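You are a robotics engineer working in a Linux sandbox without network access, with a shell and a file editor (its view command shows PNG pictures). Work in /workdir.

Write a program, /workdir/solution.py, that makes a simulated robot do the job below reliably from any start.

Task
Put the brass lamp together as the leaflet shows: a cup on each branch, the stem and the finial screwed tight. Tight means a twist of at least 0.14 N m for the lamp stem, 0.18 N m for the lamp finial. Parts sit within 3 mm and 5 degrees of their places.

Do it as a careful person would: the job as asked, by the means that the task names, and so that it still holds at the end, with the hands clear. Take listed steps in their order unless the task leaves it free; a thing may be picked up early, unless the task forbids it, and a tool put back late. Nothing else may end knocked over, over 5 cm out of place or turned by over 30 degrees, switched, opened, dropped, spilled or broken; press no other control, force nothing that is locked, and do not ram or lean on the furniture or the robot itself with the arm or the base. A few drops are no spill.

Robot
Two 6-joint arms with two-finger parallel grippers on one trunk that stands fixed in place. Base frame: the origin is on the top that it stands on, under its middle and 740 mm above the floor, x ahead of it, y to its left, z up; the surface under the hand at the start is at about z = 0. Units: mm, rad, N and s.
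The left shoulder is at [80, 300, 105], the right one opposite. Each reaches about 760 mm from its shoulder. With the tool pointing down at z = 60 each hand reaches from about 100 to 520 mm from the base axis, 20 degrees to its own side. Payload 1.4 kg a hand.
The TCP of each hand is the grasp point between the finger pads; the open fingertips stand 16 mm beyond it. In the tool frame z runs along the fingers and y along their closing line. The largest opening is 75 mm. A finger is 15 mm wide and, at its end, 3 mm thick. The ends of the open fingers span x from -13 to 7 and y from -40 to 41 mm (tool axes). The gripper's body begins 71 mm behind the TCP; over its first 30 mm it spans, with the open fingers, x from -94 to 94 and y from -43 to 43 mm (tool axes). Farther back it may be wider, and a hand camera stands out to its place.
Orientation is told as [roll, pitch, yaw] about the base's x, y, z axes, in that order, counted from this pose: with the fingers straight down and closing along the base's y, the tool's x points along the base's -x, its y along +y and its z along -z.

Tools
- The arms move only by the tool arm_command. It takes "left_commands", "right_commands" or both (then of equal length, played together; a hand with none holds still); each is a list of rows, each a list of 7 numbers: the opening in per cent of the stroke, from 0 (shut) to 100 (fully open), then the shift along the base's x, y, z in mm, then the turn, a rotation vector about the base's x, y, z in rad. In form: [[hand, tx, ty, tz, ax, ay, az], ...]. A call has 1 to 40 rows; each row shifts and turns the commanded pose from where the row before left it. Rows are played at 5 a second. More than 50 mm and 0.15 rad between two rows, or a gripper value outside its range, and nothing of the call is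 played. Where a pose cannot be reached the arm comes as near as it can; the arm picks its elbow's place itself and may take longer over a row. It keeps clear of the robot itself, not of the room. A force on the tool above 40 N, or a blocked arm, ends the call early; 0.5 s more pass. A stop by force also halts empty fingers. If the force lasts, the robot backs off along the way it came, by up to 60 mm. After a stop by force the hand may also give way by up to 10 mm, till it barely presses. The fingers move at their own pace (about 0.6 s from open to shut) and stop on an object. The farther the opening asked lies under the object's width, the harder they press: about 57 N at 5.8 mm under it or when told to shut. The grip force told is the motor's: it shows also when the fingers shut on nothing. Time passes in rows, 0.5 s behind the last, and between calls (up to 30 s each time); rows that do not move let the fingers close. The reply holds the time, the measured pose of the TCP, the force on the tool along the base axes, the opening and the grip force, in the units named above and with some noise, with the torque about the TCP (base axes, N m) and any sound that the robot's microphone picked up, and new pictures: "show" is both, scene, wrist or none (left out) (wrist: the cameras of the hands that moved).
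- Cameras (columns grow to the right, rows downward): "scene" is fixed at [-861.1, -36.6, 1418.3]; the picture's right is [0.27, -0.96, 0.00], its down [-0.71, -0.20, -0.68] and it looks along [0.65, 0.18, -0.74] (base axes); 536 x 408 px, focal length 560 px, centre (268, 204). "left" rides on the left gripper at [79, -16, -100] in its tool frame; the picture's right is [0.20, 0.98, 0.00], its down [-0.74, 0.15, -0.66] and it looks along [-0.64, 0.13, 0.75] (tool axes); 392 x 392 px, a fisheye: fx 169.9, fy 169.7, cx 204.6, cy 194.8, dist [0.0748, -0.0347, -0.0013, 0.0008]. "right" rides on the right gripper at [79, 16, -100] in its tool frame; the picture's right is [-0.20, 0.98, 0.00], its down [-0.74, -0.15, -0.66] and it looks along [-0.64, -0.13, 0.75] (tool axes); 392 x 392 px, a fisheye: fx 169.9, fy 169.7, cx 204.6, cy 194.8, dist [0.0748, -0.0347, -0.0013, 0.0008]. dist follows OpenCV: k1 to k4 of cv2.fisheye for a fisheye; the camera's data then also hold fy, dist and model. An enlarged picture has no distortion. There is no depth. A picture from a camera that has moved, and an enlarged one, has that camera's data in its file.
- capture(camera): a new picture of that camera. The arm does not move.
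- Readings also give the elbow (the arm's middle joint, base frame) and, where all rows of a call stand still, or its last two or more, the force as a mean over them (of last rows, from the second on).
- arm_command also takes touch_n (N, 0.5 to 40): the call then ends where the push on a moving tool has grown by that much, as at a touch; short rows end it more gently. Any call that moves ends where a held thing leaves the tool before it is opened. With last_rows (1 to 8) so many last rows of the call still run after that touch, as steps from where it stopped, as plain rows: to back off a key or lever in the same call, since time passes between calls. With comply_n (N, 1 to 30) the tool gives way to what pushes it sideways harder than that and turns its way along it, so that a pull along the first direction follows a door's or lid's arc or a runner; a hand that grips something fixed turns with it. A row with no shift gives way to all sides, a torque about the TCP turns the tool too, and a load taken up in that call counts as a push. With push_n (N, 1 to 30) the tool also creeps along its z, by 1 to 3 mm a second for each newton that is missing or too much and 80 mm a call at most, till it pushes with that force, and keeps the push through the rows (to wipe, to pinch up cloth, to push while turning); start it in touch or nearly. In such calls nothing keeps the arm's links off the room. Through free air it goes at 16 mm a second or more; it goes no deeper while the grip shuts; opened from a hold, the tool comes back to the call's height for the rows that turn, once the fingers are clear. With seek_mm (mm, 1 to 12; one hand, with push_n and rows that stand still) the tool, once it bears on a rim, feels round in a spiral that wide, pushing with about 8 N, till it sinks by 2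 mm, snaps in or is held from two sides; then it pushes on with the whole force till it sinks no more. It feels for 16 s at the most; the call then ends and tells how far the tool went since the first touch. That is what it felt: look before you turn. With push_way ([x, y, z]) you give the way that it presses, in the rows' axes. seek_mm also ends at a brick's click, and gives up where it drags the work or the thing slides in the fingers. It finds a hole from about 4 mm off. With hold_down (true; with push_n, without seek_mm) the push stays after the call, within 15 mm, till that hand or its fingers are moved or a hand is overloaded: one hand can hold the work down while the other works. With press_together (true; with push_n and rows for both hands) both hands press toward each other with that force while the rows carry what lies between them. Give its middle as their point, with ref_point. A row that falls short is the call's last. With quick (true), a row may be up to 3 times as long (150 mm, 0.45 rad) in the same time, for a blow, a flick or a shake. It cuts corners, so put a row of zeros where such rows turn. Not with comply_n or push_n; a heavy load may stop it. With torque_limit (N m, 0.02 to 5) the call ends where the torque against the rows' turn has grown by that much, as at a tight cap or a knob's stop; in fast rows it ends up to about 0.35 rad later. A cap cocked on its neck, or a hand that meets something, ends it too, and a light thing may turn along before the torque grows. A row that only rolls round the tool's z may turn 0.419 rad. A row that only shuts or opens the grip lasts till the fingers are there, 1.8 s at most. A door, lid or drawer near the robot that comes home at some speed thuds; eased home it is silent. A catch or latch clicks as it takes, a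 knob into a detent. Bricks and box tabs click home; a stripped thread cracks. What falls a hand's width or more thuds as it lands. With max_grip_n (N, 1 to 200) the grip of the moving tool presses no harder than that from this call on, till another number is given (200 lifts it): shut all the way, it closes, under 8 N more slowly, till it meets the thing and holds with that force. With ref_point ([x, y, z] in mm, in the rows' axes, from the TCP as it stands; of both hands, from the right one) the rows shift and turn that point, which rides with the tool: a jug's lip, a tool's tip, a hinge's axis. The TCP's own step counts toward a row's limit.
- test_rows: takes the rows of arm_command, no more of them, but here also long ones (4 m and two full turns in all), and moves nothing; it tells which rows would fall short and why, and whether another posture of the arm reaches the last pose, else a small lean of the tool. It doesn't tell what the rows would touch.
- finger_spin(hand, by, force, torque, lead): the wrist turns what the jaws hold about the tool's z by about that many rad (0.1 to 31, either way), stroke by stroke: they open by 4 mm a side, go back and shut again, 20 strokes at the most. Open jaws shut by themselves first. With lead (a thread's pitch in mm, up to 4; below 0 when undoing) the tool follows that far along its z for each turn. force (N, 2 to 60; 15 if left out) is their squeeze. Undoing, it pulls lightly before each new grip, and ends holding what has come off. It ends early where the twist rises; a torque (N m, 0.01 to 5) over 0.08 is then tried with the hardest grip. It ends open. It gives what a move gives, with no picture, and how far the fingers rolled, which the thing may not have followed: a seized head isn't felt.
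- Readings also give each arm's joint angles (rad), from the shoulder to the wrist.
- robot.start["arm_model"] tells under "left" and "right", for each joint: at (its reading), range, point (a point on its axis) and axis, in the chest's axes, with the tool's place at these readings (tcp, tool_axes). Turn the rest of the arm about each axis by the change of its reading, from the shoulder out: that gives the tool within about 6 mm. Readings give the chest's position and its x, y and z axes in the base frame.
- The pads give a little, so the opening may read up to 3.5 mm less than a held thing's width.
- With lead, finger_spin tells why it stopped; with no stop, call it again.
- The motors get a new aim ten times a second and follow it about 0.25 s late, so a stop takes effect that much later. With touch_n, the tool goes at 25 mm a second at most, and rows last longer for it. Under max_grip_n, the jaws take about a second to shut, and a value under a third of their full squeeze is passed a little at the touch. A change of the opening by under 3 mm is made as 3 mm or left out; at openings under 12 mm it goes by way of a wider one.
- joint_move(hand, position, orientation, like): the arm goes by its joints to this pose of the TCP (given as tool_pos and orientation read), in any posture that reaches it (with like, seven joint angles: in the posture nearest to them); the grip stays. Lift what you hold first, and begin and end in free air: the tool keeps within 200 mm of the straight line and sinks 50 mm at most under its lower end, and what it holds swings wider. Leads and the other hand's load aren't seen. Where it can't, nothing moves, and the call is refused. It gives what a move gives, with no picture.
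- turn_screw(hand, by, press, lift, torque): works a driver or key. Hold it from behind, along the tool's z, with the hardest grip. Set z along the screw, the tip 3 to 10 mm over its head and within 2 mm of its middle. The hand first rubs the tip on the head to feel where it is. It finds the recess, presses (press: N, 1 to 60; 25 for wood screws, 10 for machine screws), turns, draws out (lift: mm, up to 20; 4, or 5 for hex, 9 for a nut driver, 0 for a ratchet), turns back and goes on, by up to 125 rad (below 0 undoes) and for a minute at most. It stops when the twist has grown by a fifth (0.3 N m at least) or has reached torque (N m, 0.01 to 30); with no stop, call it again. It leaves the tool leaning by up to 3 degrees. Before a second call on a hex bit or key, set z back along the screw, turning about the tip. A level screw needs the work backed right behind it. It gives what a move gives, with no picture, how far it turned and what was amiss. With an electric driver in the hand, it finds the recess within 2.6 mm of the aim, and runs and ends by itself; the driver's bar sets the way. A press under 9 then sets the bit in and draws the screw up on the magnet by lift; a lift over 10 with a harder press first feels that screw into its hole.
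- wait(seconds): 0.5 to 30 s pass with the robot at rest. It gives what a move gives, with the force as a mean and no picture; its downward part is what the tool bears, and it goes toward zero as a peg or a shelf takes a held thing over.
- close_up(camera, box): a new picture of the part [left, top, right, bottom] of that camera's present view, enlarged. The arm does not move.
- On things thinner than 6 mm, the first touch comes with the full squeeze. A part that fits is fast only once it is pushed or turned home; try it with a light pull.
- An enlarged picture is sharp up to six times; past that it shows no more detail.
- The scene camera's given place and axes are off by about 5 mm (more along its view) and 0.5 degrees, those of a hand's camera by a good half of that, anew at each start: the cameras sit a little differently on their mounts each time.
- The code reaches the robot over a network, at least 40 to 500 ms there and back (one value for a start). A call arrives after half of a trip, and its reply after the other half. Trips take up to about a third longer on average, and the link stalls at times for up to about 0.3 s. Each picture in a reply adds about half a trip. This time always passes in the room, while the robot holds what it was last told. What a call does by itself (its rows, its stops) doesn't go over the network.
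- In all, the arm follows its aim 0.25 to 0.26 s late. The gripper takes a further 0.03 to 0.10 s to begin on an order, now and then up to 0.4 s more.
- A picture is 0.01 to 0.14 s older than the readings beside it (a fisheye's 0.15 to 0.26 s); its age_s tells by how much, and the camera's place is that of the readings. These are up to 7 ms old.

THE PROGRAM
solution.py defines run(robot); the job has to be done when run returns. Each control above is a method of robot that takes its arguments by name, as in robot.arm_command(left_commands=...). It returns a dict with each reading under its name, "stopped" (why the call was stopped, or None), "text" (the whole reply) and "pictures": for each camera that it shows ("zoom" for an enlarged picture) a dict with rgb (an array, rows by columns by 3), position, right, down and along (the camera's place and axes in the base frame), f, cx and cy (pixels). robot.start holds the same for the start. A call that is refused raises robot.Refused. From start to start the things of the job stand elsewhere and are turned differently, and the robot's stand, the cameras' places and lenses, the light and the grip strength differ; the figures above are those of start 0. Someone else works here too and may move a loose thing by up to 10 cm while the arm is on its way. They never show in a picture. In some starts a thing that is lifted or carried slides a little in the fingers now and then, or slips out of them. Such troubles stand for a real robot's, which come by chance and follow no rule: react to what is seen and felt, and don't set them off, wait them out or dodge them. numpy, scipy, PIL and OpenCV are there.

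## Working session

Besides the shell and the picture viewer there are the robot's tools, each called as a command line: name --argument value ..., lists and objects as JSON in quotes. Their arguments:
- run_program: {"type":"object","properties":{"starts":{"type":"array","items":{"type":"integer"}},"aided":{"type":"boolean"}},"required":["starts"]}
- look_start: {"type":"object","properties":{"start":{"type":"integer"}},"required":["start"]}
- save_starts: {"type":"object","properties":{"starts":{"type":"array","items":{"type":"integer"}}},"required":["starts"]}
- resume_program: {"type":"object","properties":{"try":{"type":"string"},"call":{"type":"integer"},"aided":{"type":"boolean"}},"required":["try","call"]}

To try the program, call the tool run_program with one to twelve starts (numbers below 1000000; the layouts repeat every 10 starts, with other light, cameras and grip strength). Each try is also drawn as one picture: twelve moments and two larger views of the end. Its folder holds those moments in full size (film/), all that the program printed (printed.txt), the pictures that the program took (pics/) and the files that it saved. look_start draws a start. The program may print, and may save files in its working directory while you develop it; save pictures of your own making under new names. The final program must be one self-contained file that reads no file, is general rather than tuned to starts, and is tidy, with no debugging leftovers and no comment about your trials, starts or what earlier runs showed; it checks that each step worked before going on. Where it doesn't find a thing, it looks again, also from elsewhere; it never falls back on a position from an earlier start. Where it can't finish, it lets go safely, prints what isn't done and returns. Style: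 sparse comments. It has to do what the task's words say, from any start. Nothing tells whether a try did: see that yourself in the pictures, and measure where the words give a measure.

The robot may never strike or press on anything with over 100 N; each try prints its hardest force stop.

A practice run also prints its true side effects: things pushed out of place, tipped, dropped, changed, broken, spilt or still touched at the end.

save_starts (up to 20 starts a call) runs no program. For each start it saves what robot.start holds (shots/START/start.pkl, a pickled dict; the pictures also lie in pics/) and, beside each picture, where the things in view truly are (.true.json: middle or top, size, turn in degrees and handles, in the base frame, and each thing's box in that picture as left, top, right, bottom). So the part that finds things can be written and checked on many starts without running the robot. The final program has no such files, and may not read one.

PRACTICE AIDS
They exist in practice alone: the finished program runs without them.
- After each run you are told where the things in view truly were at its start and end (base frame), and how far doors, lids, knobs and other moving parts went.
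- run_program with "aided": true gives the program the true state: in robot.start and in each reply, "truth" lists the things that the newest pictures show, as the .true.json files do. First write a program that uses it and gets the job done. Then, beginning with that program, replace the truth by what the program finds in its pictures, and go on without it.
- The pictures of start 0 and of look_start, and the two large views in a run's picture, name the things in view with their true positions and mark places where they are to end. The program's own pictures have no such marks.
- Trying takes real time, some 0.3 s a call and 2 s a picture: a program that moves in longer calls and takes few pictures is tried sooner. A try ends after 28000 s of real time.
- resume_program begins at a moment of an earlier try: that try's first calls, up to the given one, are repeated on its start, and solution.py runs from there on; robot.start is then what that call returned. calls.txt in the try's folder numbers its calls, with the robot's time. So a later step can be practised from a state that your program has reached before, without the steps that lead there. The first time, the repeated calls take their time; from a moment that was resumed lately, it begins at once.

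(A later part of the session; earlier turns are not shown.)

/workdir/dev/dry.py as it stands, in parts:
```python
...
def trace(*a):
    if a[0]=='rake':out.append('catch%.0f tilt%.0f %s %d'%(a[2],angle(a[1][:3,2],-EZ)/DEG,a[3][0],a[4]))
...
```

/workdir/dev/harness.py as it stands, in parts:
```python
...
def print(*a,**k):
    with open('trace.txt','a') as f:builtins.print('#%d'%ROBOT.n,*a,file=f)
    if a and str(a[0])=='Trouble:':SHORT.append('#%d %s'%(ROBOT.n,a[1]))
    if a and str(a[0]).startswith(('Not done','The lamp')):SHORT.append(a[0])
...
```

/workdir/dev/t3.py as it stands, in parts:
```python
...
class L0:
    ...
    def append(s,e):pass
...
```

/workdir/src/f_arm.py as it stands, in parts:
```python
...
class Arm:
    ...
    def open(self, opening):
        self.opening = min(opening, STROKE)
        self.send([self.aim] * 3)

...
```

```bash
cd /workdir/src; cat l_find.py
```

```text
# ---------------------------------------------------------------- finding things

COUNTS = dict(foot=1, branch=5, cup=5, stem=1, dish=1, spacer=1, bowl=1, finial=1, rack=1, can=1)
YAWS = dict(foot=np.arange(0, 72, 12), branch=np.arange(0, 360, 7.5), stem=np.arange(0, 360, 7.5), rack=np.arange(0, 360, 5))


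def colours(view):
    """Masks of the brass (with all else that is yellow), the wood, the table and the can's lemon yellow."""
    level = np.log(cv2.GaussianBlur(view.rgb.astype(np.float32), (0, 0), 1) + 10)
    red, yellow = level[..., 0] - level[..., 1], level[..., 1] - level[..., 2]
    glint = (level[..., 0] > 5.5) & (yellow > .15)
    brass = ((yellow > .5) | glint) & (red > -.03)
    dull = ~brass & (red > .22) & (yellow > -.15)
    hue = cv2.GaussianBlur(yellow - .4 * red, (0, 0), 1.5)
    wood = dull & (hue > np.percentile(np.r_[hue[dull], -.1], 30) + .09)
    cast = np.clip(np.median(np.r_[red[dull & ~wood], np.full(200, .45)]) - .45, -.1, .1)
    return brass, wood, dull & ~wood, (yellow > .7) & (red - .8 * cast < .235 * yellow) & (level[..., 0] < 5.45)


def morph(mask, how, size):
    return cv2.morphologyEx(mask.astype(np.uint8), how, cv2.getStructuringElement(cv2.MORPH_ELLIPSE, (size, size))) > 0


def on_level(view, camera, pixels, z):
    """Where the rays of these pixels meet the height z."""
    rays = view.rays(pixels) @ camera[:3, :3].T
    return camera[:3, 3] + rays * (z - camera[2, 3]) / np.minimum(rays[..., 2:], -.02)


def covered(world, view, camera, things):
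    """The pixels that the robot, the leaflet or these things take up."""
    mask, back = np.zeros((view.h, view.w), np.uint8), inv(camera)
    solids = [apply(t.T, (CAN_BERTH if t.kind == 'can' else t.shape).faces) for t in things]
    solids += [apply(world.leaflet.T, LEAFLET.faces)] if world.leaflet else []
    for face in apply(back, np.concatenate(solids + [np.zeros((0, 3, 3))])):
        if face[:, 2].min() > 10:
            cv2.fillConvexPoly(mask, np.clip(view.project(face), -9999, 9999).round().astype(np.int32), 1)
    balls = moved(back, np.vstack([arm.balls(arm.q, arm.width) for arm in world.arms.values()] + [MAST]))
    balls = balls[(balls[:, 2] > balls[:, 3] + 25)]
    robot = np.zeros_like(mask)
    for u, r in zip(np.clip(view.project(balls[:, :3]), -9999, 9999), view.f * balls[:, 3] / balls[:, 2]):
        cv2.circle(robot, tuple(u.round().astype(int)), int(r), 1, -1)
    return mask > 0, robot > 0


def find_table(world):
    """Finds the table's outline by its colour; returns points all over its top."""
    count, labels, stats, _ = cv2.connectedComponentsWithStats(morph(colours(world.view)[2], cv2.MORPH_OPEN, 5).astype(np.uint8))
    pixels = np.argwhere(np.isin(labels, [k for k in range(1, count) if stats[k, 4] > 250]))[:, ::-1]
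    ground = on_level(world.view, world.camera.T, pixels, 0)[:, :2]
    ground = np.vstack([np.unique(np.round(ground[norm(ground) < 1500] / 8), axis=0) * 8, 50 * SPINS[:, :2, 0]])
    # the table's side has the same colour and makes the top look wider
    world.edges = ConvexHull(ground).equations + [0, 0, 30]
    return ground


def find_leaflet(world, table):
    """Finds the leaflet, which leans near the table's back edge, by its bright outline and its print; then the wall."""
    view, camera = world.view, world.camera.T
    darkest = view.rgb.min(2).astype(np.float32)
    paper = cv2.morphologyEx(darkest, cv2.MORPH_CLOSE, np.ones((5, 5), np.uint8))
    robot = covered(world, view, camera, [])[1]
    ink = (darkest < .8 * paper) & (paper > .7 * np.percentile(paper, 97)) & ~robot
    maps = np.dstack([np.log(cv2.GaussianBlur(paper, (0, 0), .7) + 10), np.minimum(cv2.GaussianBlur(ink * np.float32(12), (0, 0), 5), 1)])
    maps[robot] = np.nan
    up, steps = unit(LEAN), np.linspace(.07, .93, 7)
    rim = [(420 * (s - .5) * EY + end * LEAN, out) for s in steps for end, out in ((0, -up), (1, up))]
    rim += [(210 * side * EY + s * LEAN, side * EY) for s in steps for side in (-1, 1)]
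    rim, out = np.array(rim).transpose(1, 0, 2)
    most = np.where(out[:, 2] < 0, 1., .4)
    best = np.array([500., 0, 0])
    for spans, step, turn, band in (((18, 26, 18), 20, 5, 20), ((5, 5, 4), 8, 2, 10), ((4, 4, 4), 2.5, .6, 5)):
        grid = best + np.stack(np.meshgrid(*[np.arange(-n, n + 1) for n in spans]), -1).reshape(-1, 3) * [step, step, turn * DEG]
        scores = np.zeros(len(grid))
        for a in np.unique(grid[:, 2]):
            which, way = grid[:, 2] == a, rz(a)[:2, 0]
            points = np.array([rim - band * out, rim + band * out, .6 * rim + .2 * LEAN]) @ rz(a).T + grid[which, None, None] * [1, 1, 0]
            u = view.project(apply(inv(camera), points)).reshape(which.sum(), -1, 2).astype(np.float32)
            seen = cv2.remap(maps, u, None, cv2.INTER_NEAREST, borderValue=(np.nan, np.nan)).reshape(-1, 3, len(rim), 2)
            outline = np.nan_to_num(np.clip(seen[:, 0, :, 0] - seen[:, 1, :, 0], -most, most), nan=.04).mean(1)
            behind = (table @ way).max() - grid[which, :2] @ way
            scores[which] = outline + .5 * np.nan_to_num(seen[:, 2, :, 1] - .6, nan=.1).mean(1) - np.maximum(behind - 330, 0) / 300
        best = grid[np.argmax(scores)]
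    trace('leaflet', best / [1, 1, DEG], scores.max())
    if scores.max() < .2:
        return
    T = pose(rz(best[2]), best * [1, 1, 0])
    world.leaflet = Frame(world.belief, None, T, spread((30, 30, .1), (.1, .1, 3)))
    world.belief.measure(world.camera, world.leaflet, inv(camera) @ T, np.linalg.inv(spread((3, 3, 50), (5, 5, 1))))
    turns = best[2] + np.arange(-10, 10, .5) * DEG
    along = [table @ np.c_[rz(a)[:2, :2], -rz(a)[:2, :2]] for a in turns]
    k = np.argmax([(d > d.max(0) - 20).sum() for d in along])
    wall = pose(rz(turns[k])) @ shift(max(along[k][:, 0].max(), best[:2] @ rz(turns[k])[:2, 0] + LEAN[0] + 20))
    world.wall = Frame(world.belief, world.leaflet, inv(T) @ wall, spread(0, 0))


def find_can(world, arm, view):
    """Looks for the tall can in a hand's wide picture, since an arm may hide it from the scene camera."""
    camera, (_, _, table, lemon) = arm.camera.T, colours(view)
    blind = (covered(world, view, camera, [])[1] | (cv2.blur(view.rgb.max(2), (5, 5)) < 12)) & ~lemon
    spots = camera[:3, 3] * [1, 1, 0] + np.stack(np.meshgrid(*[np.arange(-450, 450, 6.)] * 2, [0.]), -1).reshape(-1, 3)
    side = unit(np.cross(spots - camera[:3, 3], EZ))[:, None]
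    heights = np.linspace(12, 180, 9)[:, None] * EZ
    arc = [np.cos(a) * np.cross(side, EZ) + np.sin(a) * side for a in (-.8, -.4, 0, .4, .8)]

    def share(mask, offsets):
        u = view.project(apply(inv(camera), spots[:, None] + np.concatenate(offsets, 1))).astype(np.float32)
        seen = cv2.remap(np.where(blind, np.nan, mask).astype(np.float32), u, None, cv2.INTER_NEAREST, borderValue=np.nan)
        return np.nansum(seen, 1) / ((~np.isnan(seen)).sum(1) + .1 * seen.shape[1])

    body = share(lemon, [heights + d * side for d in (-22, -8, 8, 22)]) - share(lemon, [heights + d * side for d in (-38, 38)])
    base = share(table, [38 * way for way in arc]) - share(table, [20 * way for way in arc])
    scores = body + 2.5 * np.clip(body, 0, .3) * base
    trace('can', arm.side, spots[scores.argmax(), :2].round(), scores.max().round(2))
    if scores.max() > .55:
        can = Thing(world.belief, 'can', shift(*spots[scores.argmax()]), spread((15, 15, 0), 0))
        can.trust = scores.max() / 2
        world.things.append(can)


def guesses(view, camera, blob, ground, kinds, rests):
    """Poses of parts whose outline covers a blob and spares the bare ground, the best first."""
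    centre = np.argwhere(blob).mean(0)[::-1]
    back, found = inv(camera), []
    scale = min(apply(back, on_level(view, camera, centre, 15))[2] / view.f / (3. if 'rack' in kinds else 1.6), 1)
    blob, ground = (cv2.resize(m.astype(np.float32), None, fx=scale, fy=scale, interpolation=cv2.INTER_AREA) for m in (blob, ground))
    rows, columns = np.nonzero(blob > .3)
    low, high = np.array([columns.min(), rows.min()]), np.array([columns.max(), rows.max()]) + 1
    pad = 170
    inside, around = np.pad(1.15 * blob - .85 * ground - .15, pad, constant_values=-.15), np.pad(-blob, pad)
    for kind in kinds:
        yaws = YAWS[kind] if kind in YAWS and rests is RESTS else np.arange(0, 360, 15)
        for way, rest in enumerate(rests[kind]):
            height = apply(rest, SHAPES[kind].middle)[2]
            spot = on_level(view, camera, centre, height) * [1, 1, 0]
            for yaw in yaws if kind in ('foot', 'branch', 'rack') or abs(rest[2, 2]) < .99 else [0]:
                T = pose(rz(yaw * DEG), spot) @ rest
                u = (view.project(apply(back @ T, SURFACE[kind])) + .5) * scale - .5
                corner = u.min(0).round().astype(int) - 3
                u = (u - corner).round().astype(int)
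                if u.max() > 2 * pad - 10:
                    continue
                shape = np.zeros(u.max(0)[::-1] + 4, np.uint8)
                shape[u[:, 1], u[:, 0]] = 1
                shape = cv2.morphologyEx(shape, cv2.MORPH_CLOSE, np.ones((2, 2), np.uint8)).astype(np.float32)
                area, size = shape.sum(), np.array(shape.shape[::-1])
                if not .3 < blob.sum() / area < 12:
                    break
                ring = cv2.dilate(shape, np.ones((5, 5), np.uint8)) - shape
                a = np.maximum(np.minimum(low, high - size) - 5 + pad, 0)
                b = np.maximum(high, low + size) + 5 + pad
                score = sum(cv2.matchTemplate(image[a[1]:b[1], a[0]:b[0]], kernel / kernel.sum(), cv2.TM_CCORR)
                            for image, kernel in ((inside, shape), (around, ring)))
                _, top, _, at = cv2.minMaxLoc(score)
                place = on_level(view, camera, centre + (a - pad + at - corner) / scale, height) * [1, 1, 0]
                found.append((top + .25 * min(area / blob.sum(), 1), kind, way, yaw, shift(*place - spot) @ T))
    chosen = []
    for guess in sorted(found, key=lambda g: -g[0]):
        alike = [c for _, c in chosen if c[1:3] == guess[1:3]]
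        if len(alike) < 6 and (guess[1] == 'foot' or all(abs(wrap((c[3] - guess[3]) * DEG)) > .25 for c in alike)):
            chosen.append((guess[0] - .07 * np.sqrt(len(alike)), guess))
    return [c for _, c in sorted(chosen, key=lambda c: -c[0])[:13] if c[0] > max(chosen[0][0] - .3, .25)]


def on_rack(world, thing):
    racks = [t for t in world.things if t.kind == 'rack' and thing.kind in JOINTS]
    return any((np.abs(apply(inv(t.T) @ thing.T, SURFACE[thing.kind])[:, :2]) < [108, 58]).all(1).any() for t in racks)


def identify(world, arm, view, blob, ground, kinds, rests):
    """Adds the thing that explains a blob best; tells whether any does."""
    camera = (arm or world).camera
    back, fits, depth = inv(camera.T), [], .06 if arm and rests is PROPPED else .01
    others = [(t.shape, back @ t.T) for t in world.things]
    others.append((Balls(np.vstack([a.balls(a.q, a.width) for a in world.arms.values()] + [MAST])), back))

    def tried(score, kind, way, T, propped=False):
        sight = np.r_[inv(back @ T)[:3, 3], 0, 0, 0]
        cov = about(SHAPES[kind], T, spread(4, 8) if propped else spread((3, 3, .5), (1, 1, 5))) + np.outer(sight, sight) * depth ** 2
        found = fit(view, SHAPES[kind], back @ T, cov, others, 1, False)
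        flat = pose(rz(rotvec((camera.T @ found.T)[:3, :3] @ T[:3, :3].T)[2])) @ T
        middle = apply(flat, SHAPES[kind].middle)
        flat = shift(*on_level(view, camera.T, view.project(apply(found.T, SHAPES[kind].middle)), middle[2]) - middle) @ flat
        shown = found.count / max(len(visible_edges(view, SHAPES[kind], found.T)[0]), SHAPES[kind].radius)
        shown *= view.inside(view.project(apply(found.T, SHAPES[kind].hull))).mean()
        merit = found.quality + .3 * score - .1 * propped - .08 * (way > 0 and kind not in ('stem', 'finial')) - max(.6 - shown, 0)
        fits.append((merit, found, score, kind, way, flat, propped))
        return flat

    for score, kind, way, _, T in guesses(view, camera.T, blob, ground, kinds, rests):
        tried(score, kind, way, T, rests is PROPPED)
    for _, found, score, kind, way, T, _ in sorted(fits, key=lambda f: -f[0])[:3]:
        if rests is PROPPED:
            tried(score, kind, way, camera.T @ found.T, True)
        elif found.quality < .6 and kind in JOINTS:
            tried(score, kind, way, tried(score, kind, way, T, True))
    most = max([f[1].quality * f[1].count for f in fits] + [1])
    fits = sorted([(f[0] + .15 * (f[1].quality * f[1].count / most - 1), *f[1:]) for f in fits], key=lambda f: -f[0])
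    trace('identify', world, arm, view, fits)
    if not fits or fits[0][0] < .62:
        return False
    merit, found, _, kind, _, flat, propped = fits[0]
    thing = Thing(world.belief, kind, camera.T @ found.T if propped else flat, spread(.15, .25))
    thing.propped = propped or on_rack(world, thing)
    thing.loosen(about(thing.shape, thing.T, spread((25, 25, 10 * thing.propped), (6 * thing.propped, 6 * thing.propped, 8))))
    world.belief.measure(camera, thing, found.T, np.linalg.inv(spread(1 + .008 * norm(found.T[:3, 3]), 4)))
    world.things.append(thing)
    thing.trust = merit
    world.study(arm, view, thing)
    for other in [t for t in world.things if not t.propped and not t.parent and on_rack(world, t)]:
        other.propped = True
        other.loosen(other.freedom(4, 6))
    return True


def unexplained(world, arm, view):
    """Blobs of wood or brass on the table that no known thing accounts for: (mask, bare ground, kinds)."""
    camera = (arm or world).camera.T
    brass, wood, table, lemon = colours(view)
    known, robot = covered(world, view, camera, [t for t in world.things if t.kind != 'rack'])
    grain = norm(on_level(view, camera, np.array([view.w, view.h]) / 2, 0) - camera[:3, 3]) / view.f
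    size = int(np.clip(4 / grain, 1, 9)) * 2 + 1
    known = morph(known, cv2.MORPH_DILATE, size)
    brass = morph(brass, cv2.MORPH_CLOSE, size) & ~known
    jobs = [(brass, (wood | table) & ~brass, [k for k in COUNTS if k != 'rack'], 110)]
    if not any(t.kind == 'rack' for t in world.things):
        plank = morph(morph(wood & ~morph(brass | known, cv2.MORPH_DILATE, size), cv2.MORPH_OPEN, size), cv2.MORPH_CLOSE, 4 * size + 1)
        jobs.insert(0, (plank, table & ~plank, ['rack'], 4000))
    blobs = []
    for mask, ground, kinds, least in jobs:
        count, labels, stats, centres = cv2.connectedComponentsWithStats(mask.astype(np.uint8))
        for k in 1 + np.argsort(-stats[1:, 4]):
            place, blob = on_level(view, camera, centres[k], 15), labels == k
            if stats[k, 4] * (norm(place - camera[:3, 3]) / view.f) ** 2 > least and norm(place) < 1150:
                if ground[morph(blob, cv2.MORPH_DILATE, 2 * size + 1) & ~blob].mean() > .2:
                    blobs.append((blob, ground, ['can'] if lemon[blob].mean() > .6 else kinds))
    return blobs


def scan(world, arm, view):
    """Identifies what a picture shows that is not known yet, each blob in a close-up of its own."""
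    camera, done = (arm or world).camera, []
    for _ in range(25):
        places = [(on_level(view, camera.T, np.argwhere(b)[::7, ::-1], 10), kinds) for b, _, kinds in unexplained(world, arm, view)]
        places = [(p, kinds) for p, kinds in places if all(norm(p.mean(0) - d) > 10 for d in done)]
        if not places:
            break
        points, kinds = places[0]
        done.append(points.mean(0))
        close = world.enlarge(arm, np.vstack([points + 18 * step for step in (EX, -EX, EY, -EY)]))
        u = close.project(apply(inv(camera.T), points)).astype(int)
        u = u[close.inside(u)]
        blobs = [b for b in unexplained(world, arm, close) if b[2] == kinds and b[0][u[:, 1], u[:, 0]].sum() > .15 * len(u)]
        if blobs and not identify(world, arm, close, *blobs[0], RESTS) and (world.last_seen is not None or world.setbacks):
            identify(world, arm, close, *blobs[0][:2], missing(world, [k for k in kinds if k in JOINTS]), PROPPED)
    for kind, count in COUNTS.items():
        for thing in sorted((t for t in world.things if t.kind == kind), key=lambda t: -t.trust - 9 * bool(t.parent))[count:]:
            world.things.remove(thing)


def scan_scene(world, kinds=COUNTS):
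    for x in np.linspace(0, .62, 3):
        for y in np.linspace(0, .62, 3):
            box = np.array([x, y, x + .38, y + .38]) * np.tile([world.view.w, world.view.h], 2)
            if missing(world, kinds):
                scan(world, None, View(world.robot.close_up(camera='scene', box=box.tolist())['pictures']['zoom']))


def scan_round(world, arm, place):
    ring = place * [1, 1, 0] + 150 * SPINS[::3, :3, 0]
    scan(world, arm, world.enlarge(arm, ring, 0))


def missing(world, kinds):
    return [kind for kind in kinds if sum(t.kind == kind for t in world.things) < COUNTS[kind]]


def search(world, kinds):
    """Looks for missing things: where one was last seen, with the scene camera, then all over with the hands."""
    ready = [arm for arm in world.arms.values() if arm.calibrated and not arm.held]
    near = world.focus if world.last_seen is None else world.last_seen
    for arm in ready:
        if norm(arm.T[:3, 3] - near) < 200:
            scan_round(world, arm, near)
    scan_scene(world, kinds)
    grid = np.stack(np.meshgrid(np.arange(-100, 850, 170.), np.arange(-700, 800, 170.), [10.]), -1).reshape(-1, 3)
    grid = grid[world.margin(grid) > -150]
    places = [near * [1, 1, 0]] * 2 + sorted(grid, key=lambda p: norm(p - near))
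    for n, place in enumerate(places):
        if not missing(world, kinds):
            return True
        arm = min(world.arms.values(), key=lambda a: norm(a.base.T[:3, 3] - place) - 330 * a.calibrated)
        if 130 < norm(arm.base.T[:2, 3] - place[:2]) < 800 and not arm.held:
            make_room(world, arm, place)
            q = viewpoints(world, arm, place, (260, 440), 25 if arm.calibrated else 45, 100 if norm(place - world.focus) < 400 else 205)
            steep = arm.frames(q)[:, 6, 2, :3] @ arm.mount[:3, 2]
            if go_to_any(world, arm, q[np.argsort(2 * steep + .3 * norm(q - arm.q) * (n != 1))]):
                scan_round(world, arm, place)
                if n % 6 == 1:
                    scan_scene(world, kinds)
    return not missing(world, kinds)


def inspect(world, thing, least=.42):
    """Tells whether the scene camera or, from up to two sides, a hand's camera sees a thing."""
    if world.look(None, thing, least=least + .1)[0]:
        return True
    for arm in [a for a in world.arms.values() if a.calibrated and not a.held and norm(a.base.T[:3, 3] - thing.middle) < 650][:1]:
        make_room(world, arm, thing.middle)
        for far in (0, 1):
            q = viewpoints(world, arm, thing.middle, (170, 300), 25, 80)
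            if go_to_any(world, arm, q[np.argsort(np.abs(norm(q - arm.q) - far))]) and world.look(arm, thing, least=least)[0]:
                return True
    return False


def follow_foot(world):
    """Finds the foot anew with the scene camera, in case it has been pushed; its parts ride along."""
    foot, before = world.foot, world.belief.P.copy()
    for mm, degrees in ((1, 1), (8, 6), (45, 12)):
        foot.loosen(foot.freedom(mm, degrees))
        if world.look(None, foot, least=.5)[0]:
            return world.look(None, foot)[0]
    world.belief.P = before
    return False


def review(world):
    """Checks that there is brass wherever a part should be; drops those that are gone and looks for them."""
    view = world.view = View(world.robot.capture(camera='scene')['pictures']['scene'])
    brass = morph(colours(view)[0], cv2.MORPH_DILATE, 3)
    robot, gone = morph(covered(world, view, world.camera.T, [])[1], cv2.MORPH_DILATE, 7), []
    for thing in [t for t in world.things if t.kind not in ('rack', 'can') and t not in world.held]:
        u = view.project(apply(inv(world.camera.T) @ thing.T, SURFACE[thing.kind])).round().astype(int)
        x, y = u[view.inside(u)].T
        shown = brass[y, x][~robot[y, x]]
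        if len(shown) > .6 * len(u) and shown.mean() < (.7 if thing.kind == 'foot' else .4):
            trace('doubt', thing.kind, thing.middle.round(), shown.mean())
            if thing.seat or thing is world.foot:
                follow_foot(world)
            thing.loosen(thing.freedom(*((.3, .5) if thing.seat else (3, 4))))
            if not (inspect(world, thing) if thing.seat else world.look(None, thing)[0]) and not thing.bears:
                world.forget(thing)
                gone.append(thing.kind)
    scan_scene(world, gone)


def audit(world):
    """Fits each part that could have been knocked off the lamp in a new picture; drops those that are gone."""
    world.shaken = False
    fitted = [t for kind in (*TIGHT, 'cup', 'branch') for t in world.things if t.seat and t.kind == kind]
    if fitted:
        follow_foot(world)
    for thing in (t for t in fitted if not t.bears):
        thing.loosen(thing.freedom(.3, .5))
        if not inspect(world, thing):
            world.forget(thing)
        elif thing.kind not in TIGHT and not thing.seat.holds(thing, .5):
            thing.seat.part = thing.seat = None
        trace('audit', thing.kind, thing.middle.round(), thing in world.things, thing.seat and np.round(thing.seat.offset(thing), 2))


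def found_on(world, seat):
    """Tells whether a part that was lost has come to rest on this seat."""
    thing = Thing(world.belief, seat.kind, seat.T, spread(0, 0))
    thing.reset(seat.host, seat.local @ shift(z=seat.bite), spread((.5, .5, 1.5), 1))
    world.things.append(thing)
    if inspect(world, thing, .52) and seat.holds(thing, seat.bite):
        thing.seat, seat.part = seat, thing
    else:
        world.things.remove(thing)
    return bool(seat.part)


def survey(world):
    """Lifts the hands out of the scene camera's view and finds the things."""
    for arm in world.arms.values():
        find_can(world, arm, arm.view)
        arm.play(arm.course([np.r_[arm.q[0], FOLDED[0]]]), rest=1)
        find_can(world, arm, View(world.robot.capture(camera=arm.side)['pictures'][arm.side]))
    for again in range(3):
        world.view = View(world.robot.capture(camera='scene')['pictures']['scene'])
        if not world.leaflet:
            find_leaflet(world, find_table(world))
        if not again:
            park(world, world.arms['left'])
        scan_scene(world)
        if world.leaflet and world.foot:
            break
        park(world, world.arms['left' if again else 'right'], .6)
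```

run_program --starts '[124,134,126,129,130,131,133,137]' --aided true

```text
start 124: the program ran to its end; ended at 1424 s after 1089 calls; force stops 0; side effects: none; picture: runs/042_start124/film.png
truly, at the start (base frame, mm): lamp foot middle [410.0, 156.0, 60.0], turned -135.0 degrees; lamp branch middle [761.0, 364.0, 21.0], turned 141.0 degrees; oil cup middle [268.0, 168.0, 16.0], turned -120.0 degrees; lamp branch middle [662.0, 557.0, 21.0], turned 123.0 degrees; lamp branch middle [519.0, 485.0, 21.0], turned -35.0 degrees; oil cup middle [207.0, 235.0, 16.0], turned -72.0 degrees; lamp branch middle [564.0, 154.0, 21.0], turned -42.0 degrees; oil cup middle [490.0, 37.0, 16.0], turned -65.0 degrees; lamp branch middle [252.0, 334.0, 21.0], turned -14.0 degrees; oil cup middle [251.0, -1.0, 16.0], turned 158.0 degrees; drip dish middle [338.0, 256.0, 5.0], turned -28.0 degrees; ball spacer middle [420.0, 487.0, 11.0], turned 59.0 degrees; oil bowl middle [321.0, -226.0, 11.0], turned 125.0 degrees; lamp stem middle [482.0, 243.0, 16.0], turned 113.0 degrees; lamp finial middle [663.0, 269.0, 13.0], turned 142.0 degrees; branch holder middle [559.0, 389.0, 13.0], turned -135.0 degrees
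truly, at the end (base frame, mm): lamp foot middle [410.0, 156.0, 60.0], turned -135.0 degrees; lamp branch middle [442.0, 93.0, 112.0], turned -63.0 degrees; oil cup middle [516.0, 172.0, 138.0], turned -167.0 degrees; lamp branch middle [421.0, 225.0, 112.0], turned 81.0 degrees; oil cup middle [459.0, 60.0, 138.0], turned -112.0 degrees; lamp branch middle [479.0, 167.0, 112.0], turned 9.0 degrees; oil cup middle [333.0, 80.0, 138.0], turned -123.0 degrees; lamp branch middle [360.0, 106.0, 112.0], turned -135.0 degrees; oil cup middle [428.0, 262.0, 138.0], turned -30.0 degrees; lamp branch middle [347.0, 188.0, 112.0], turned 153.0 degrees; oil cup middle [315.0, 205.0, 138.0], turned -170.0 degrees; drip dish middle [410.0, 156.0, 189.0], turned 48.0 degrees; ball spacer middle [410.0, 156.0, 205.0], turned -10.0 degrees; oil bowl middle [410.0, 155.0, 227.0], turned 160.0 degrees; lamp stem middle [410.0, 156.0, 179.0], turned -176.0 degrees; lamp finial middle [410.0, 156.0, 267.0], turned 63.0 degrees
calls 1089 time 1422 real 1430 cpu 134; #739 the spacer is not where it was; The lamp is assembled.

start 134: the program ran to its end; ended at 1337 s after 1100 calls; force stops 0; side effects: none; picture: runs/042_start134/film.png
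truly, at the start (base frame, mm): lamp foot middle [410.0, 156.0, 60.0], turned -135.0 degrees; lamp branch middle [761.0, 364.0, 21.0], turned 141.0 degrees; oil cup middle [268.0, 168.0, 16.0], turned -120.0 degrees; lamp branch middle [662.0, 557.0, 21.0], turned 123.0 degrees; oil cup middle [200.0, -144.0, 16.0], turned -149.0 degrees; lamp branch middle [519.0, 485.0, 21.0], turned -35.0 degrees; oil cup middle [207.0, 235.0, 16.0], turned -72.0 degrees; lamp branch middle [564.0, 154.0, 21.0], turned -42.0 degrees; oil cup middle [490.0, 37.0, 16.0], turned -65.0 degrees; lamp branch middle [252.0, 334.0, 21.0], turned -14.0 degrees; oil cup middle [251.0, -1.0, 16.0], turned 158.0 degrees; drip dish middle [338.0, 256.0, 5.0], turned -28.0 degrees; ball spacer middle [420.0, 487.0, 11.0], turned 59.0 degrees; oil bowl middle [321.0, -226.0, 11.0], turned 125.0 degrees; lamp stem middle [482.0, 243.0, 16.0], turned 113.0 degrees; lamp finial middle [663.0, 269.0, 13.0], turned 142.0 degrees
truly, at the end (base frame, mm): lamp foot middle [410.0, 156.0, 60.0], turned -135.0 degrees; lamp branch middle [348.0, 188.0, 112.0], turned 153.0 degrees; oil cup middle [517.0, 172.0, 138.0], turned -154.0 degrees; lamp branch middle [422.0, 225.0, 112.0], turned 81.0 degrees; oil cup middle [429.0, 261.0, 138.0], turned -82.0 degrees; lamp branch middle [480.0, 166.0, 112.0], turned 9.0 degrees; oil cup middle [334.0, 81.0, 138.0], turned -118.0 degrees; lamp branch middle [441.0, 93.0, 112.0], turned -63.0 degrees; oil cup middle [315.0, 206.0, 138.0], turned 62.0 degrees; lamp branch middle [360.0, 106.0, 112.0], turned -135.0 degrees; oil cup middle [459.0, 60.0, 138.0], turned 173.0 degrees; drip dish middle [410.0, 156.0, 189.0], turned 48.0 degrees; ball spacer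 middle [410.0, 155.0, 205.0], turned 8.0 degrees; oil bowl middle [411.0, 155.0, 227.0], turned 161.0 degrees; lamp stem middle [410.0, 156.0, 179.0], turned -165.0 degrees; lamp finial middle [410.0, 156.0, 267.0], turned 61.0 degrees
calls 1100 time 1336 real 1374 cpu 114; #108 the branch cannot be set down as it is held; The lamp is assembled.

start 126: the program ran to its end; ended at 1277 s after 1078 calls; force stops 0; side effects: none; picture: runs/042_start126/film.png
truly, at the start (base frame, mm): lamp foot middle [330.0, 50.0, 60.0], turned -90.0 degrees; lamp branch middle [240.0, 342.0, 29.0], turned 172.0 degrees; oil cup middle [144.0, -121.0, 16.0], turned -124.0 degrees; lamp branch middle [137.0, 202.0, 21.0], turned -143.0 degrees; oil cup middle [169.0, 40.0, 16.0], turned 6.0 degrees; lamp branch middle [447.0, 286.0, 21.0], turned 63.0 degrees; oil cup middle [428.0, -344.0, 16.0], turned 90.0 degrees; lamp branch middle [231.0, 150.0, 21.0], turned 90.0 degrees; oil cup middle [369.0, -140.0, 16.0], turned -160.0 degrees; lamp branch middle [484.0, 5.0, 21.0], turned 133.0 degrees; oil cup middle [306.0, -223.0, 16.0], turned -156.0 degrees; drip dish middle [463.0, 93.0, 5.0], turned -134.0 degrees; ball spacer middle [473.0, 411.0, 11.0], turned 76.0 degrees; oil bowl middle [537.0, -231.0, 11.0], turned -99.0 degrees; lamp stem middle [304.0, 486.0, 14.0], turned 135.0 degrees; lamp finial middle [455.0, 179.0, 13.0], turned 93.0 degrees
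truly, at the end (base frame, mm): lamp foot middle [330.0, 50.0, 60.0], turned -90.0 degrees; lamp branch middle [289.0, 107.0, 112.0], turned 126.0 degrees; oil cup middle [267.0, 137.0, 138.0], turned -88.0 degrees; lamp branch middle [397.0, 28.0, 112.0], turned -18.0 degrees; oil cup middle [330.0, -58.0, 138.0], turned -19.0 degrees; lamp branch middle [330.0, -21.0, 112.0], turned -90.0 degrees; oil cup middle [228.0, 16.0, 138.0], turned 149.0 degrees; lamp branch middle [372.0, 107.0, 112.0], turned 54.0 degrees; oil cup middle [433.0, 16.0, 138.0], turned -151.0 degrees; lamp branch middle [263.0, 28.0, 112.0], turned -162.0 degrees; oil cup middle [394.0, 136.0, 138.0], turned -117.0 degrees; drip dish middle [330.0, 49.0, 189.0], turned -99.0 degrees; ball spacer middle [331.0, 50.0, 205.0], turned 11.0 degrees; oil bowl middle [330.0, 49.0, 227.0], turned -58.0 degrees; lamp stem middle [330.0, 50.0, 179.0], turned 145.0 degrees; lamp finial middle [330.0, 50.0, 267.0], turned 25.0 degrees
calls 1078 time 1276 real 1337 cpu 100; #139 the branch has moved; #789 the bowl is not where it was; The lamp is assembled.

start 129: the program ran to its end; ended at 1829 s after 1242 calls; force stops 0; side effects: none; picture: runs/042_start129/film.png
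truly, at the start (base frame, mm): lamp foot middle [365.0, 209.0, 60.0], turned 38.0 degrees; lamp branch middle [599.0, 278.0, 21.0], turned 52.0 degrees; oil cup middle [398.0, 79.0, 16.0], turned -53.0 degrees; lamp branch middle [648.0, 492.0, 21.0], turned 140.0 degrees; oil cup middle [22.0, -115.0, 16.0], turned 21.0 degrees; lamp branch middle [306.0, 396.0, 21.0], turned -46.0 degrees; oil cup middle [106.0, -25.0, 16.0], turned -73.0 degrees; lamp branch middle [212.0, 341.0, 21.0], turned -41.0 degrees; oil cup middle [219.0, -12.0, 16.0], turned 123.0 degrees; lamp branch middle [713.0, 387.0, 21.0], turned 32.0 degrees; oil cup middle [-11.0, 129.0, 16.0], turned -47.0 degrees; drip dish middle [530.0, 165.0, 5.0], turned 82.0 degrees; ball spacer middle [340.0, 12.0, 11.0], turned 65.0 degrees; oil bowl middle [295.0, -229.0, 11.0], turned -124.0 degrees; lamp stem middle [214.0, 208.0, 14.0], turned 144.0 degrees; lamp finial middle [624.0, 208.0, 13.0], turned 129.0 degrees
truly, at the end (base frame, mm): lamp foot middle [364.0, 209.0, 60.0], turned 37.0 degrees; lamp branch middle [420.0, 251.0, 112.0], turned 37.0 degrees; oil cup middle [257.0, 206.0, 138.0], turned -123.0 degrees; lamp branch middle [341.0, 275.0, 112.0], turned 109.0 degrees; oil cup middle [330.0, 311.0, 138.0], turned 148.0 degrees; lamp branch middle [293.0, 207.0, 112.0], turned -179.0 degrees; oil cup middle [331.0, 106.0, 138.0], turned -107.0 degrees; lamp branch middle [343.0, 142.0, 112.0], turned -107.0 degrees; oil cup middle [451.0, 146.0, 138.0], turned 160.0 degrees; lamp branch middle [421.0, 168.0, 112.0], turned -35.0 degrees; oil cup middle [450.0, 273.0, 138.0], turned 40.0 degrees; drip dish middle [363.0, 209.0, 189.0], turned 136.0 degrees; ball spacer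 middle [363.0, 209.0, 205.0], turned 85.0 degrees; oil bowl middle [364.0, 209.0, 227.0], turned -91.0 degrees; lamp stem middle [364.0, 209.0, 179.0], turned 168.0 degrees; lamp finial middle [364.0, 209.0, 267.0], turned 28.0 degrees
calls 1242 time 1829 real 1731 cpu 147; The lamp is assembled.

start 130: the program ran to its end; ended at 1295 s after 1095 calls; force stops 0; side effects: none; picture: runs/042_start130/film.png
truly, at the start (base frame, mm): lamp foot middle [308.0, 136.0, 60.0], turned -49.0 degrees; lamp branch middle [548.0, 587.0, 21.0], turned 178.0 degrees; oil cup middle [133.0, 213.0, 16.0], turned 168.0 degrees; lamp branch middle [466.0, 520.0, 21.0], turned 7.0 degrees; oil cup middle [82.0, 129.0, 16.0], turned 149.0 degrees; lamp branch middle [743.0, 301.0, 21.0], turned -32.0 degrees; oil cup middle [1.0, 158.0, 16.0], turned 125.0 degrees; lamp branch middle [493.0, 162.0, 21.0], turned 145.0 degrees; oil cup middle [268.0, 323.0, 16.0], turned 103.0 degrees; lamp branch middle [406.0, 261.0, 21.0], turned -14.0 degrees; oil cup middle [216.0, 4.0, 16.0], turned 156.0 degrees; drip dish middle [253.0, -74.0, 5.0], turned -59.0 degrees; ball spacer middle [619.0, 288.0, 11.0], turned -93.0 degrees; oil bowl middle [100.0, -123.0, 11.0], turned 107.0 degrees; lamp stem middle [326.0, -46.0, 15.0], turned -147.0 degrees; lamp finial middle [668.0, 524.0, 13.0], turned -32.0 degrees
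truly, at the end (base frame, mm): lamp foot middle [308.0, 136.0, 60.0], turned -49.0 degrees; lamp branch middle [302.0, 206.0, 112.0], turned 95.0 degrees; oil cup middle [203.0, 160.0, 138.0], turned 141.0 degrees; lamp branch middle [271.0, 76.0, 112.0], turned -121.0 degrees; oil cup middle [407.0, 178.0, 138.0], turned -174.0 degrees; lamp branch middle [354.0, 83.0, 112.0], turned -49.0 degrees; lamp branch middle [239.0, 152.0, 112.0], turned 167.0 degrees; oil cup middle [253.0, 44.0, 138.0], turned 33.0 degrees; lamp branch middle [372.0, 164.0, 112.0], turned 23.0 degrees; oil cup middle [378.0, 55.0, 138.0], turned 101.0 degrees; drip dish middle [307.0, 136.0, 189.0], turned -35.0 degrees; ball spacer middle [308.0, 136.0, 205.0], turned -121.0 degrees; oil bowl middle [308.0, 136.0, 227.0], turned 166.0 degrees; lamp stem middle [308.0, 136.0, 179.0], turned 129.0 degrees; lamp finial middle [308.0, 136.0, 267.0], turned -85.0 degrees; lid middle [205.0, -474.0, 190.0], turned -135.0 degrees
calls 1095 time 1295 real 1294 cpu 97; The lamp is assembled.

start 131: the program ran to its end; ended at 2278 s after 1451 calls; force stops 0; side effects: none; picture: runs/042_start131/film.png
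truly, at the start (base frame, mm): lamp foot middle [394.0, 198.0, 60.0], turned 35.0 degrees; lamp branch middle [422.0, 603.0, 21.0], turned 58.0 degrees; oil cup middle [-80.0, 120.0, 16.0], turned -152.0 degrees; lamp branch middle [532.0, 228.0, 21.0], turned 132.0 degrees; oil cup middle [207.0, 312.0, 16.0], turned 102.0 degrees; lamp branch middle [293.0, 430.0, 21.0], turned -180.0 degrees; oil cup middle [84.0, -128.0, 16.0], turned 40.0 degrees; lamp branch middle [497.0, 686.0, 21.0], turned -22.0 degrees; oil cup middle [223.0, 172.0, 16.0], turned 141.0 degrees; lamp branch middle [690.0, 283.0, 21.0], turned -50.0 degrees; drip dish middle [146.0, 224.0, 5.0], turned -121.0 degrees; ball spacer middle [351.0, 328.0, 11.0], turned -4.0 degrees; oil bowl middle [255.0, -11.0, 11.0], turned -112.0 degrees; lamp stem middle [431.0, 76.0, 14.0], turned 42.0 degrees; lamp finial middle [674.0, 535.0, 13.0], turned -148.0 degrees; furniture polish can middle [205.0, -403.0, 98.0], turned -135.0 degrees
truly, at the end (base frame, mm): lamp foot middle [394.0, 198.0, 60.0], turned 35.0 degrees; lamp branch middle [452.0, 238.0, 112.0], turned 35.0 degrees; oil cup middle [359.0, 96.0, 138.0], turned -59.0 degrees; lamp branch middle [324.0, 199.0, 112.0], turned 179.0 degrees; oil cup middle [287.0, 199.0, 138.0], turned 28.0 degrees; lamp branch middle [374.0, 265.0, 112.0], turned 107.0 degrees; oil cup middle [480.0, 132.0, 138.0], turned 120.0 degrees; lamp branch middle [371.0, 131.0, 112.0], turned -109.0 degrees; oil cup middle [483.0, 259.0, 138.0], turned 135.0 degrees; lamp branch middle [450.0, 155.0, 112.0], turned -37.0 degrees; oil cup middle [363.0, 300.0, 138.0], turned -68.0 degrees; drip dish middle [394.0, 198.0, 189.0], turned -1.0 degrees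; ball spacer middle [394.0, 197.0, 205.0], turned 48.0 degrees; oil bowl middle [394.0, 198.0, 227.0], turned -75.0 degrees; lamp stem middle [394.0, 198.0, 179.0], turned 77.0 degrees; lamp finial middle [394.0, 198.0, 267.0], turned 52.0 degrees
calls 1451 time 2270 real 2003 cpu 209; #633 stopped in row 18 (left hand): the held thing left the tool; the commanded pose is now the measured one; The lamp is assembled.

start 133: the program ran to its end; ended at 1667 s after 1180 calls; force stops 0; side effects: none; picture: runs/042_start133/film.png
truly, at the start (base frame, mm): lamp foot middle [437.0, 208.0, 60.0], turned 131.0 degrees; lamp branch middle [435.0, 518.0, 21.0], turned -107.0 degrees; oil cup middle [127.0, 80.0, 16.0], turned -47.0 degrees; lamp branch middle [772.0, 394.0, 21.0], turned 146.0 degrees; oil cup middle [429.0, 6.0, 16.0], turned 128.0 degrees; lamp branch middle [740.0, 250.0, 21.0], turned 91.0 degrees; oil cup middle [30.0, 126.0, 16.0], turned 13.0 degrees; lamp branch middle [332.0, 267.0, 21.0], turned -144.0 degrees; oil cup middle [183.0, 136.0, 16.0], turned 63.0 degrees; lamp branch middle [595.0, 280.0, 9.0], turned -167.0 degrees; oil cup middle [239.0, 94.0, 16.0], turned -44.0 degrees; drip dish middle [127.0, -117.0, 5.0], turned -103.0 degrees; ball spacer middle [386.0, 370.0, 11.0], turned -149.0 degrees; oil bowl middle [258.0, -171.0, 11.0], turned 148.0 degrees; lamp stem middle [337.0, 135.0, 14.0], turned -45.0 degrees; lamp finial middle [586.0, 121.0, 13.0], turned -58.0 degrees
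truly, at the end (base frame, mm): lamp foot middle [437.0, 208.0, 60.0], turned 131.0 degrees; lamp branch middle [373.0, 180.0, 112.0], turned -157.0 degrees; oil cup middle [339.0, 165.0, 138.0], turned -2.0 degrees; lamp branch middle [391.0, 261.0, 112.0], turned 131.0 degrees; oil cup middle [366.0, 289.0, 138.0], turned -119.0 degrees; lamp branch middle [474.0, 268.0, 112.0], turned 59.0 degrees; oil cup middle [447.0, 101.0, 138.0], turned 55.0 degrees; lamp branch middle [443.0, 138.0, 112.0], turned -85.0 degrees; oil cup middle [493.0, 300.0, 138.0], turned 102.0 degrees; lamp branch middle [506.0, 192.0, 112.0], turned -13.0 degrees; oil cup middle [542.0, 184.0, 138.0], turned -6.0 degrees; drip dish middle [437.0, 209.0, 189.0], turned -37.0 degrees; ball spacer middle [438.0, 208.0, 205.0], turned 179.0 degrees; oil bowl middle [438.0, 208.0, 227.0], turned -148.0 degrees; lamp stem middle [437.0, 208.0, 179.0], turned -151.0 degrees; lamp finial middle [437.0, 208.0, 267.0], turned 82.0 degrees
calls 1180 time 1663 real 1521 cpu 112; #82 the branch is out of reach; #270 the branch has moved; #439 the cup is not where it was; #526 the cup is not where it was; #677 something is in the way; The lamp is assembled.

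start 137: the program ran to its end; ended at 1317 s after 1057 calls; force stops 0; side effects: none; picture: runs/042_start137/film.png
truly, at the start (base frame, mm): lamp foot middle [339.0, 156.0, 60.0], turned -135.0 degrees; lamp branch middle [565.0, 420.0, 33.0], turned -157.0 degrees; oil cup middle [297.0, 270.0, 16.0], turned -46.0 degrees; lamp branch middle [306.0, 468.0, 21.0], turned 16.0 degrees; oil cup middle [109.0, -62.0, 16.0], turned -65.0 degrees; lamp branch middle [707.0, 249.0, 21.0], turned -53.0 degrees; oil cup middle [124.0, 173.0, 16.0], turned 162.0 degrees; lamp branch middle [210.0, 234.0, 21.0], turned 98.0 degrees; oil cup middle [397.0, 1.0, 16.0], turned -178.0 degrees; lamp branch middle [563.0, 190.0, 21.0], turned 98.0 degrees; oil cup middle [154.0, 20.0, 16.0], turned -54.0 degrees; drip dish middle [288.0, -65.0, 5.0], turned 128.0 degrees; ball spacer middle [479.0, 132.0, 11.0], turned -94.0 degrees; oil bowl middle [308.0, -226.0, 11.0], turned 46.0 degrees; lamp stem middle [586.0, 306.0, 14.0], turned 11.0 degrees; lamp finial middle [445.0, 217.0, 13.0], turned 102.0 degrees
truly, at the end (base frame, mm): lamp foot middle [339.0, 156.0, 60.0], turned -135.0 degrees; lamp branch middle [277.0, 188.0, 112.0], turned 153.0 degrees; oil cup middle [446.0, 172.0, 138.0], turned -69.0 degrees; lamp branch middle [409.0, 166.0, 112.0], turned 9.0 degrees; oil cup middle [264.0, 80.0, 138.0], turned -32.0 degrees; lamp branch middle [371.0, 93.0, 112.0], turned -63.0 degrees; lamp branch middle [350.0, 225.0, 112.0], turned 81.0 degrees; oil cup middle [356.0, 262.0, 138.0], turned 99.0 degrees; lamp branch middle [289.0, 106.0, 112.0], turned -135.0 degrees; oil cup middle [387.0, 59.0, 138.0], turned -25.0 degrees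; drip dish middle [340.0, 155.0, 189.0], turned 152.0 degrees; ball spacer middle [339.0, 155.0, 205.0], turned -16.0 degrees; oil bowl middle [340.0, 155.0, 227.0], turned 84.0 degrees; lamp stem middle [339.0, 156.0, 179.0], turned -176.0 degrees; lamp finial middle [339.0, 156.0, 267.0], turned 29.0 degrees; lid middle [205.0, -474.0, 190.0], turned -135.0 degrees
calls 1057 time 1317 real 1407 cpu 107; #95 the branch has moved; The lamp is assembled.
```

```bash
cd /workdir/runs; for s in 130 137; do grep " audit " 042_start$s/trace.txt | tail -6; echo; done; python - <<'EOF'
import glob,re,numpy as np
for kind in('finial',):
  for d in sorted(glob.glob('042*')):
    rows=[]
    for l in open(d+'/trace.txt'):
        m=re.match(r'#\d+ twist (\S+) (\S+) \[(.*?)\] (\S+) (\w+) foot (\S+) stem (\S+)(?: nial (\S+))?',l)
        if m and m[5]==kind:rows.append((float(m[1]),float(m[2]),np.array(m[3].split(),float),float(m[6]),float(m[7]),float(m[8] or 0),float(m[4])))
    if not rows:continue
    tw=[r[1] for r in rows];rel=[(r[4] if kind=='stem' else r[5])-r[3] for r in rows]
    rel=(np.array(rel)-rel[-1]+180)%360-180
    print(d[4:],'foot',rows[-1][3]-rows[0][3],'F %.0f'%max(np.hypot(*r[2][:2]) for r in rows),'corr',rows[-1][6],' '.join('%d:%.2f'%(a,b) for a,b in list(zip(rel,tw))[-12:]))
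EOF
grep -n "Trouble\|carry\|rake" 042_start133/trace.txt | cut -c1-140 | head -50
```

```text
#1085 audit finial [307. 137. 267.] True [ 0.26 -0.23  0.  ]
#1086 audit cup [202. 160. 138.] True [0.62 0.2  0.01]
#1087 audit cup [377.  55. 138.] True [ 0.45 -0.09  0.  ]
#1091 audit cup [405. 179. 138.] True [ 0.58 -0.08  0.01]
#1092 audit cup [297. 243. 138.] True [0.52 0.21 0.  ]
#1093 audit cup [252.  44. 138.] True [0.03 0.34 0.01]

#1047 audit finial [333. 154. 267.] True [ 0.41 -0.25  0.  ]
#1051 audit cup [439. 170. 138.] True [0.44 0.08 0.  ]
#1052 audit cup [349. 261. 138.] True [ 0.35 -0.35  0.01]
#1053 audit cup [237. 204. 139.] True [0.5  0.74 0.01]
#1054 audit cup [380.  58. 138.] True [ 0.37 -0.    0.  ]
#1055 audit cup [255.  79. 139.] True [0.36 0.52 0.01]

start124 foot 0.0 F 7 corr 0.003 22:0.05 19:0.13 16:0.15 12:0.14 9:0.20 7:0.22 4:0.19 1:0.30 1:0.26 0:0.27
start126 foot 0.0 F 7 corr 0.006 20:0.07 17:0.11 14:0.12 11:0.16 9:0.20 6:0.26 3:0.30 0:0.34 0:0.39
start129 foot -1.0 F 8 corr 0.005 7:0.21 4:0.21 3:0.17 3:0.20 3:0.19 3:0.10 3:0.09 2:0.18 2:0.28 1:0.25 1:0.22 0:0.28
start130 foot 0.0 F 4 corr 0.004 14:0.10 14:0.04 14:0.10 14:-0.03 13:0.12 12:0.18 9:0.22 6:0.24 3:0.24 1:0.67 0:0.35 0:0.34
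start131 foot 0.0 F 5 corr 0.007 3:0.23 3:0.24 2:0.29 2:0.24 2:0.17 1:0.14 1:0.17 1:0.21 1:0.02 1:0.19 1:0.26 0:0.34
start133 foot 0.0 F 5 corr 0.01 27:0.04 25:0.07 22:0.08 19:0.14 16:0.17 13:0.12 10:0.15 7:0.22 4:0.29 1:0.48 0:0.32
start134 foot 0.0 F 5 corr 0.005 7:0.22 4:0.26 3:0.22 3:0.24 2:0.15 2:0.23 2:0.14 2:0.04 2:0.04 2:0.24 1:0.37 0:0.39
start137 foot 0.0 F 5 corr 0.001 5:0.20 4:0.24 3:0.24 2:0.20 1:0.22 1:0.14 1:0.07 1:-0.01 1:0.22 1:0.17 1:0.23 0:0.26
64:#82 Trouble: the branch is out of reach
70:#85 carry left branch [424. 521.  21.] to [399. 199.  87.] True 28.7 5.6
100:#124 carry left branch [323. 270.  21.] to [431. 181.  87.] True 24.9 5.6
132:#162 carry left branch [731. 254.  21.] to [443. 237.  87.] True 19.3 22.0
165:#201 carry left branch [765. 397.  21.] to [477. 478.   1.] False 6.4 22.0
180:#227 carry left branch [440. 500.  21.] to [411. 232.  87.] True 28.4 5.6
211:#265 carry left branch [594. 283.   4.] to [396. 517.   3.] False -5.9 22.0
215:#270 Trouble: the branch has moved
219:#272 carry left branch [590. 281.   9.] to [423. 456.   3.] False 9.6 22.0
234:#296 carry left branch [440. 500.   7.] to [477. 522.   1.] False 7.3 22.0
248:#320 carry left branch [439. 501.  21.] to [462. 204.  87.] True 16.4 22.0
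279:#356 carry left cup [233.  97.  16.] to [537. 188. 122.] True 27.8 45.5
308:#393 carry left cup [121.  83.  16.] to [334. 168. 122.] True 27.8 45.5
339:#429 carry left cup [424.   8.  16.] to [487. 303. 122.] True 27.7 45.5
347:#439 Trouble: the cup is not where it was
355:#444 carry left cup [ 24. 129.  16.] to [442. 104. 122.] True 26.7 45.5
384:#481 carry left cup [178. 138.  16.] to [487. 303. 122.] True 27.3 45.5
413:#519 carry left cup [459.  92.  16.] to [100.  20.   0.] False 14.6 45.5
419:#526 Trouble: the cup is not where it was
439:#552 carry right cup [461.  94.  16.] to [100.  20.   0.] False 16.7 45.5
464:#595 carry right cup [461.  94.  16.] to [180.   0.   0.] False 16.7 45.5
479:#620 carry left cup [180.  -0.  16.] to [362. 291. 122.] True 27.7 45.5
509:#658 carry left stem [332. 137.  14.] to [433. 211. 109.] True 19.8 29.0
520:#677 Trouble: something is in the way
524:#680 carry left stem [429. 213. 211.] to [433. 211. 109.] True 17.8 27.5
615:#804 carry left dish [ 123. -116.    5.] to [433. 210. 184.] True 21.4 59
651:#850 carry left spacer [382. 372.  11.] to [433. 211. 194.] True 22.6 35.8
684:#890 carry left bowl [ 254. -169.   11.] to [433. 211. 216.] True 22.9 22
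716:#929 carry left finial [582. 124.  12.] to [433. 211. 238.] True 20.5 26.0
```

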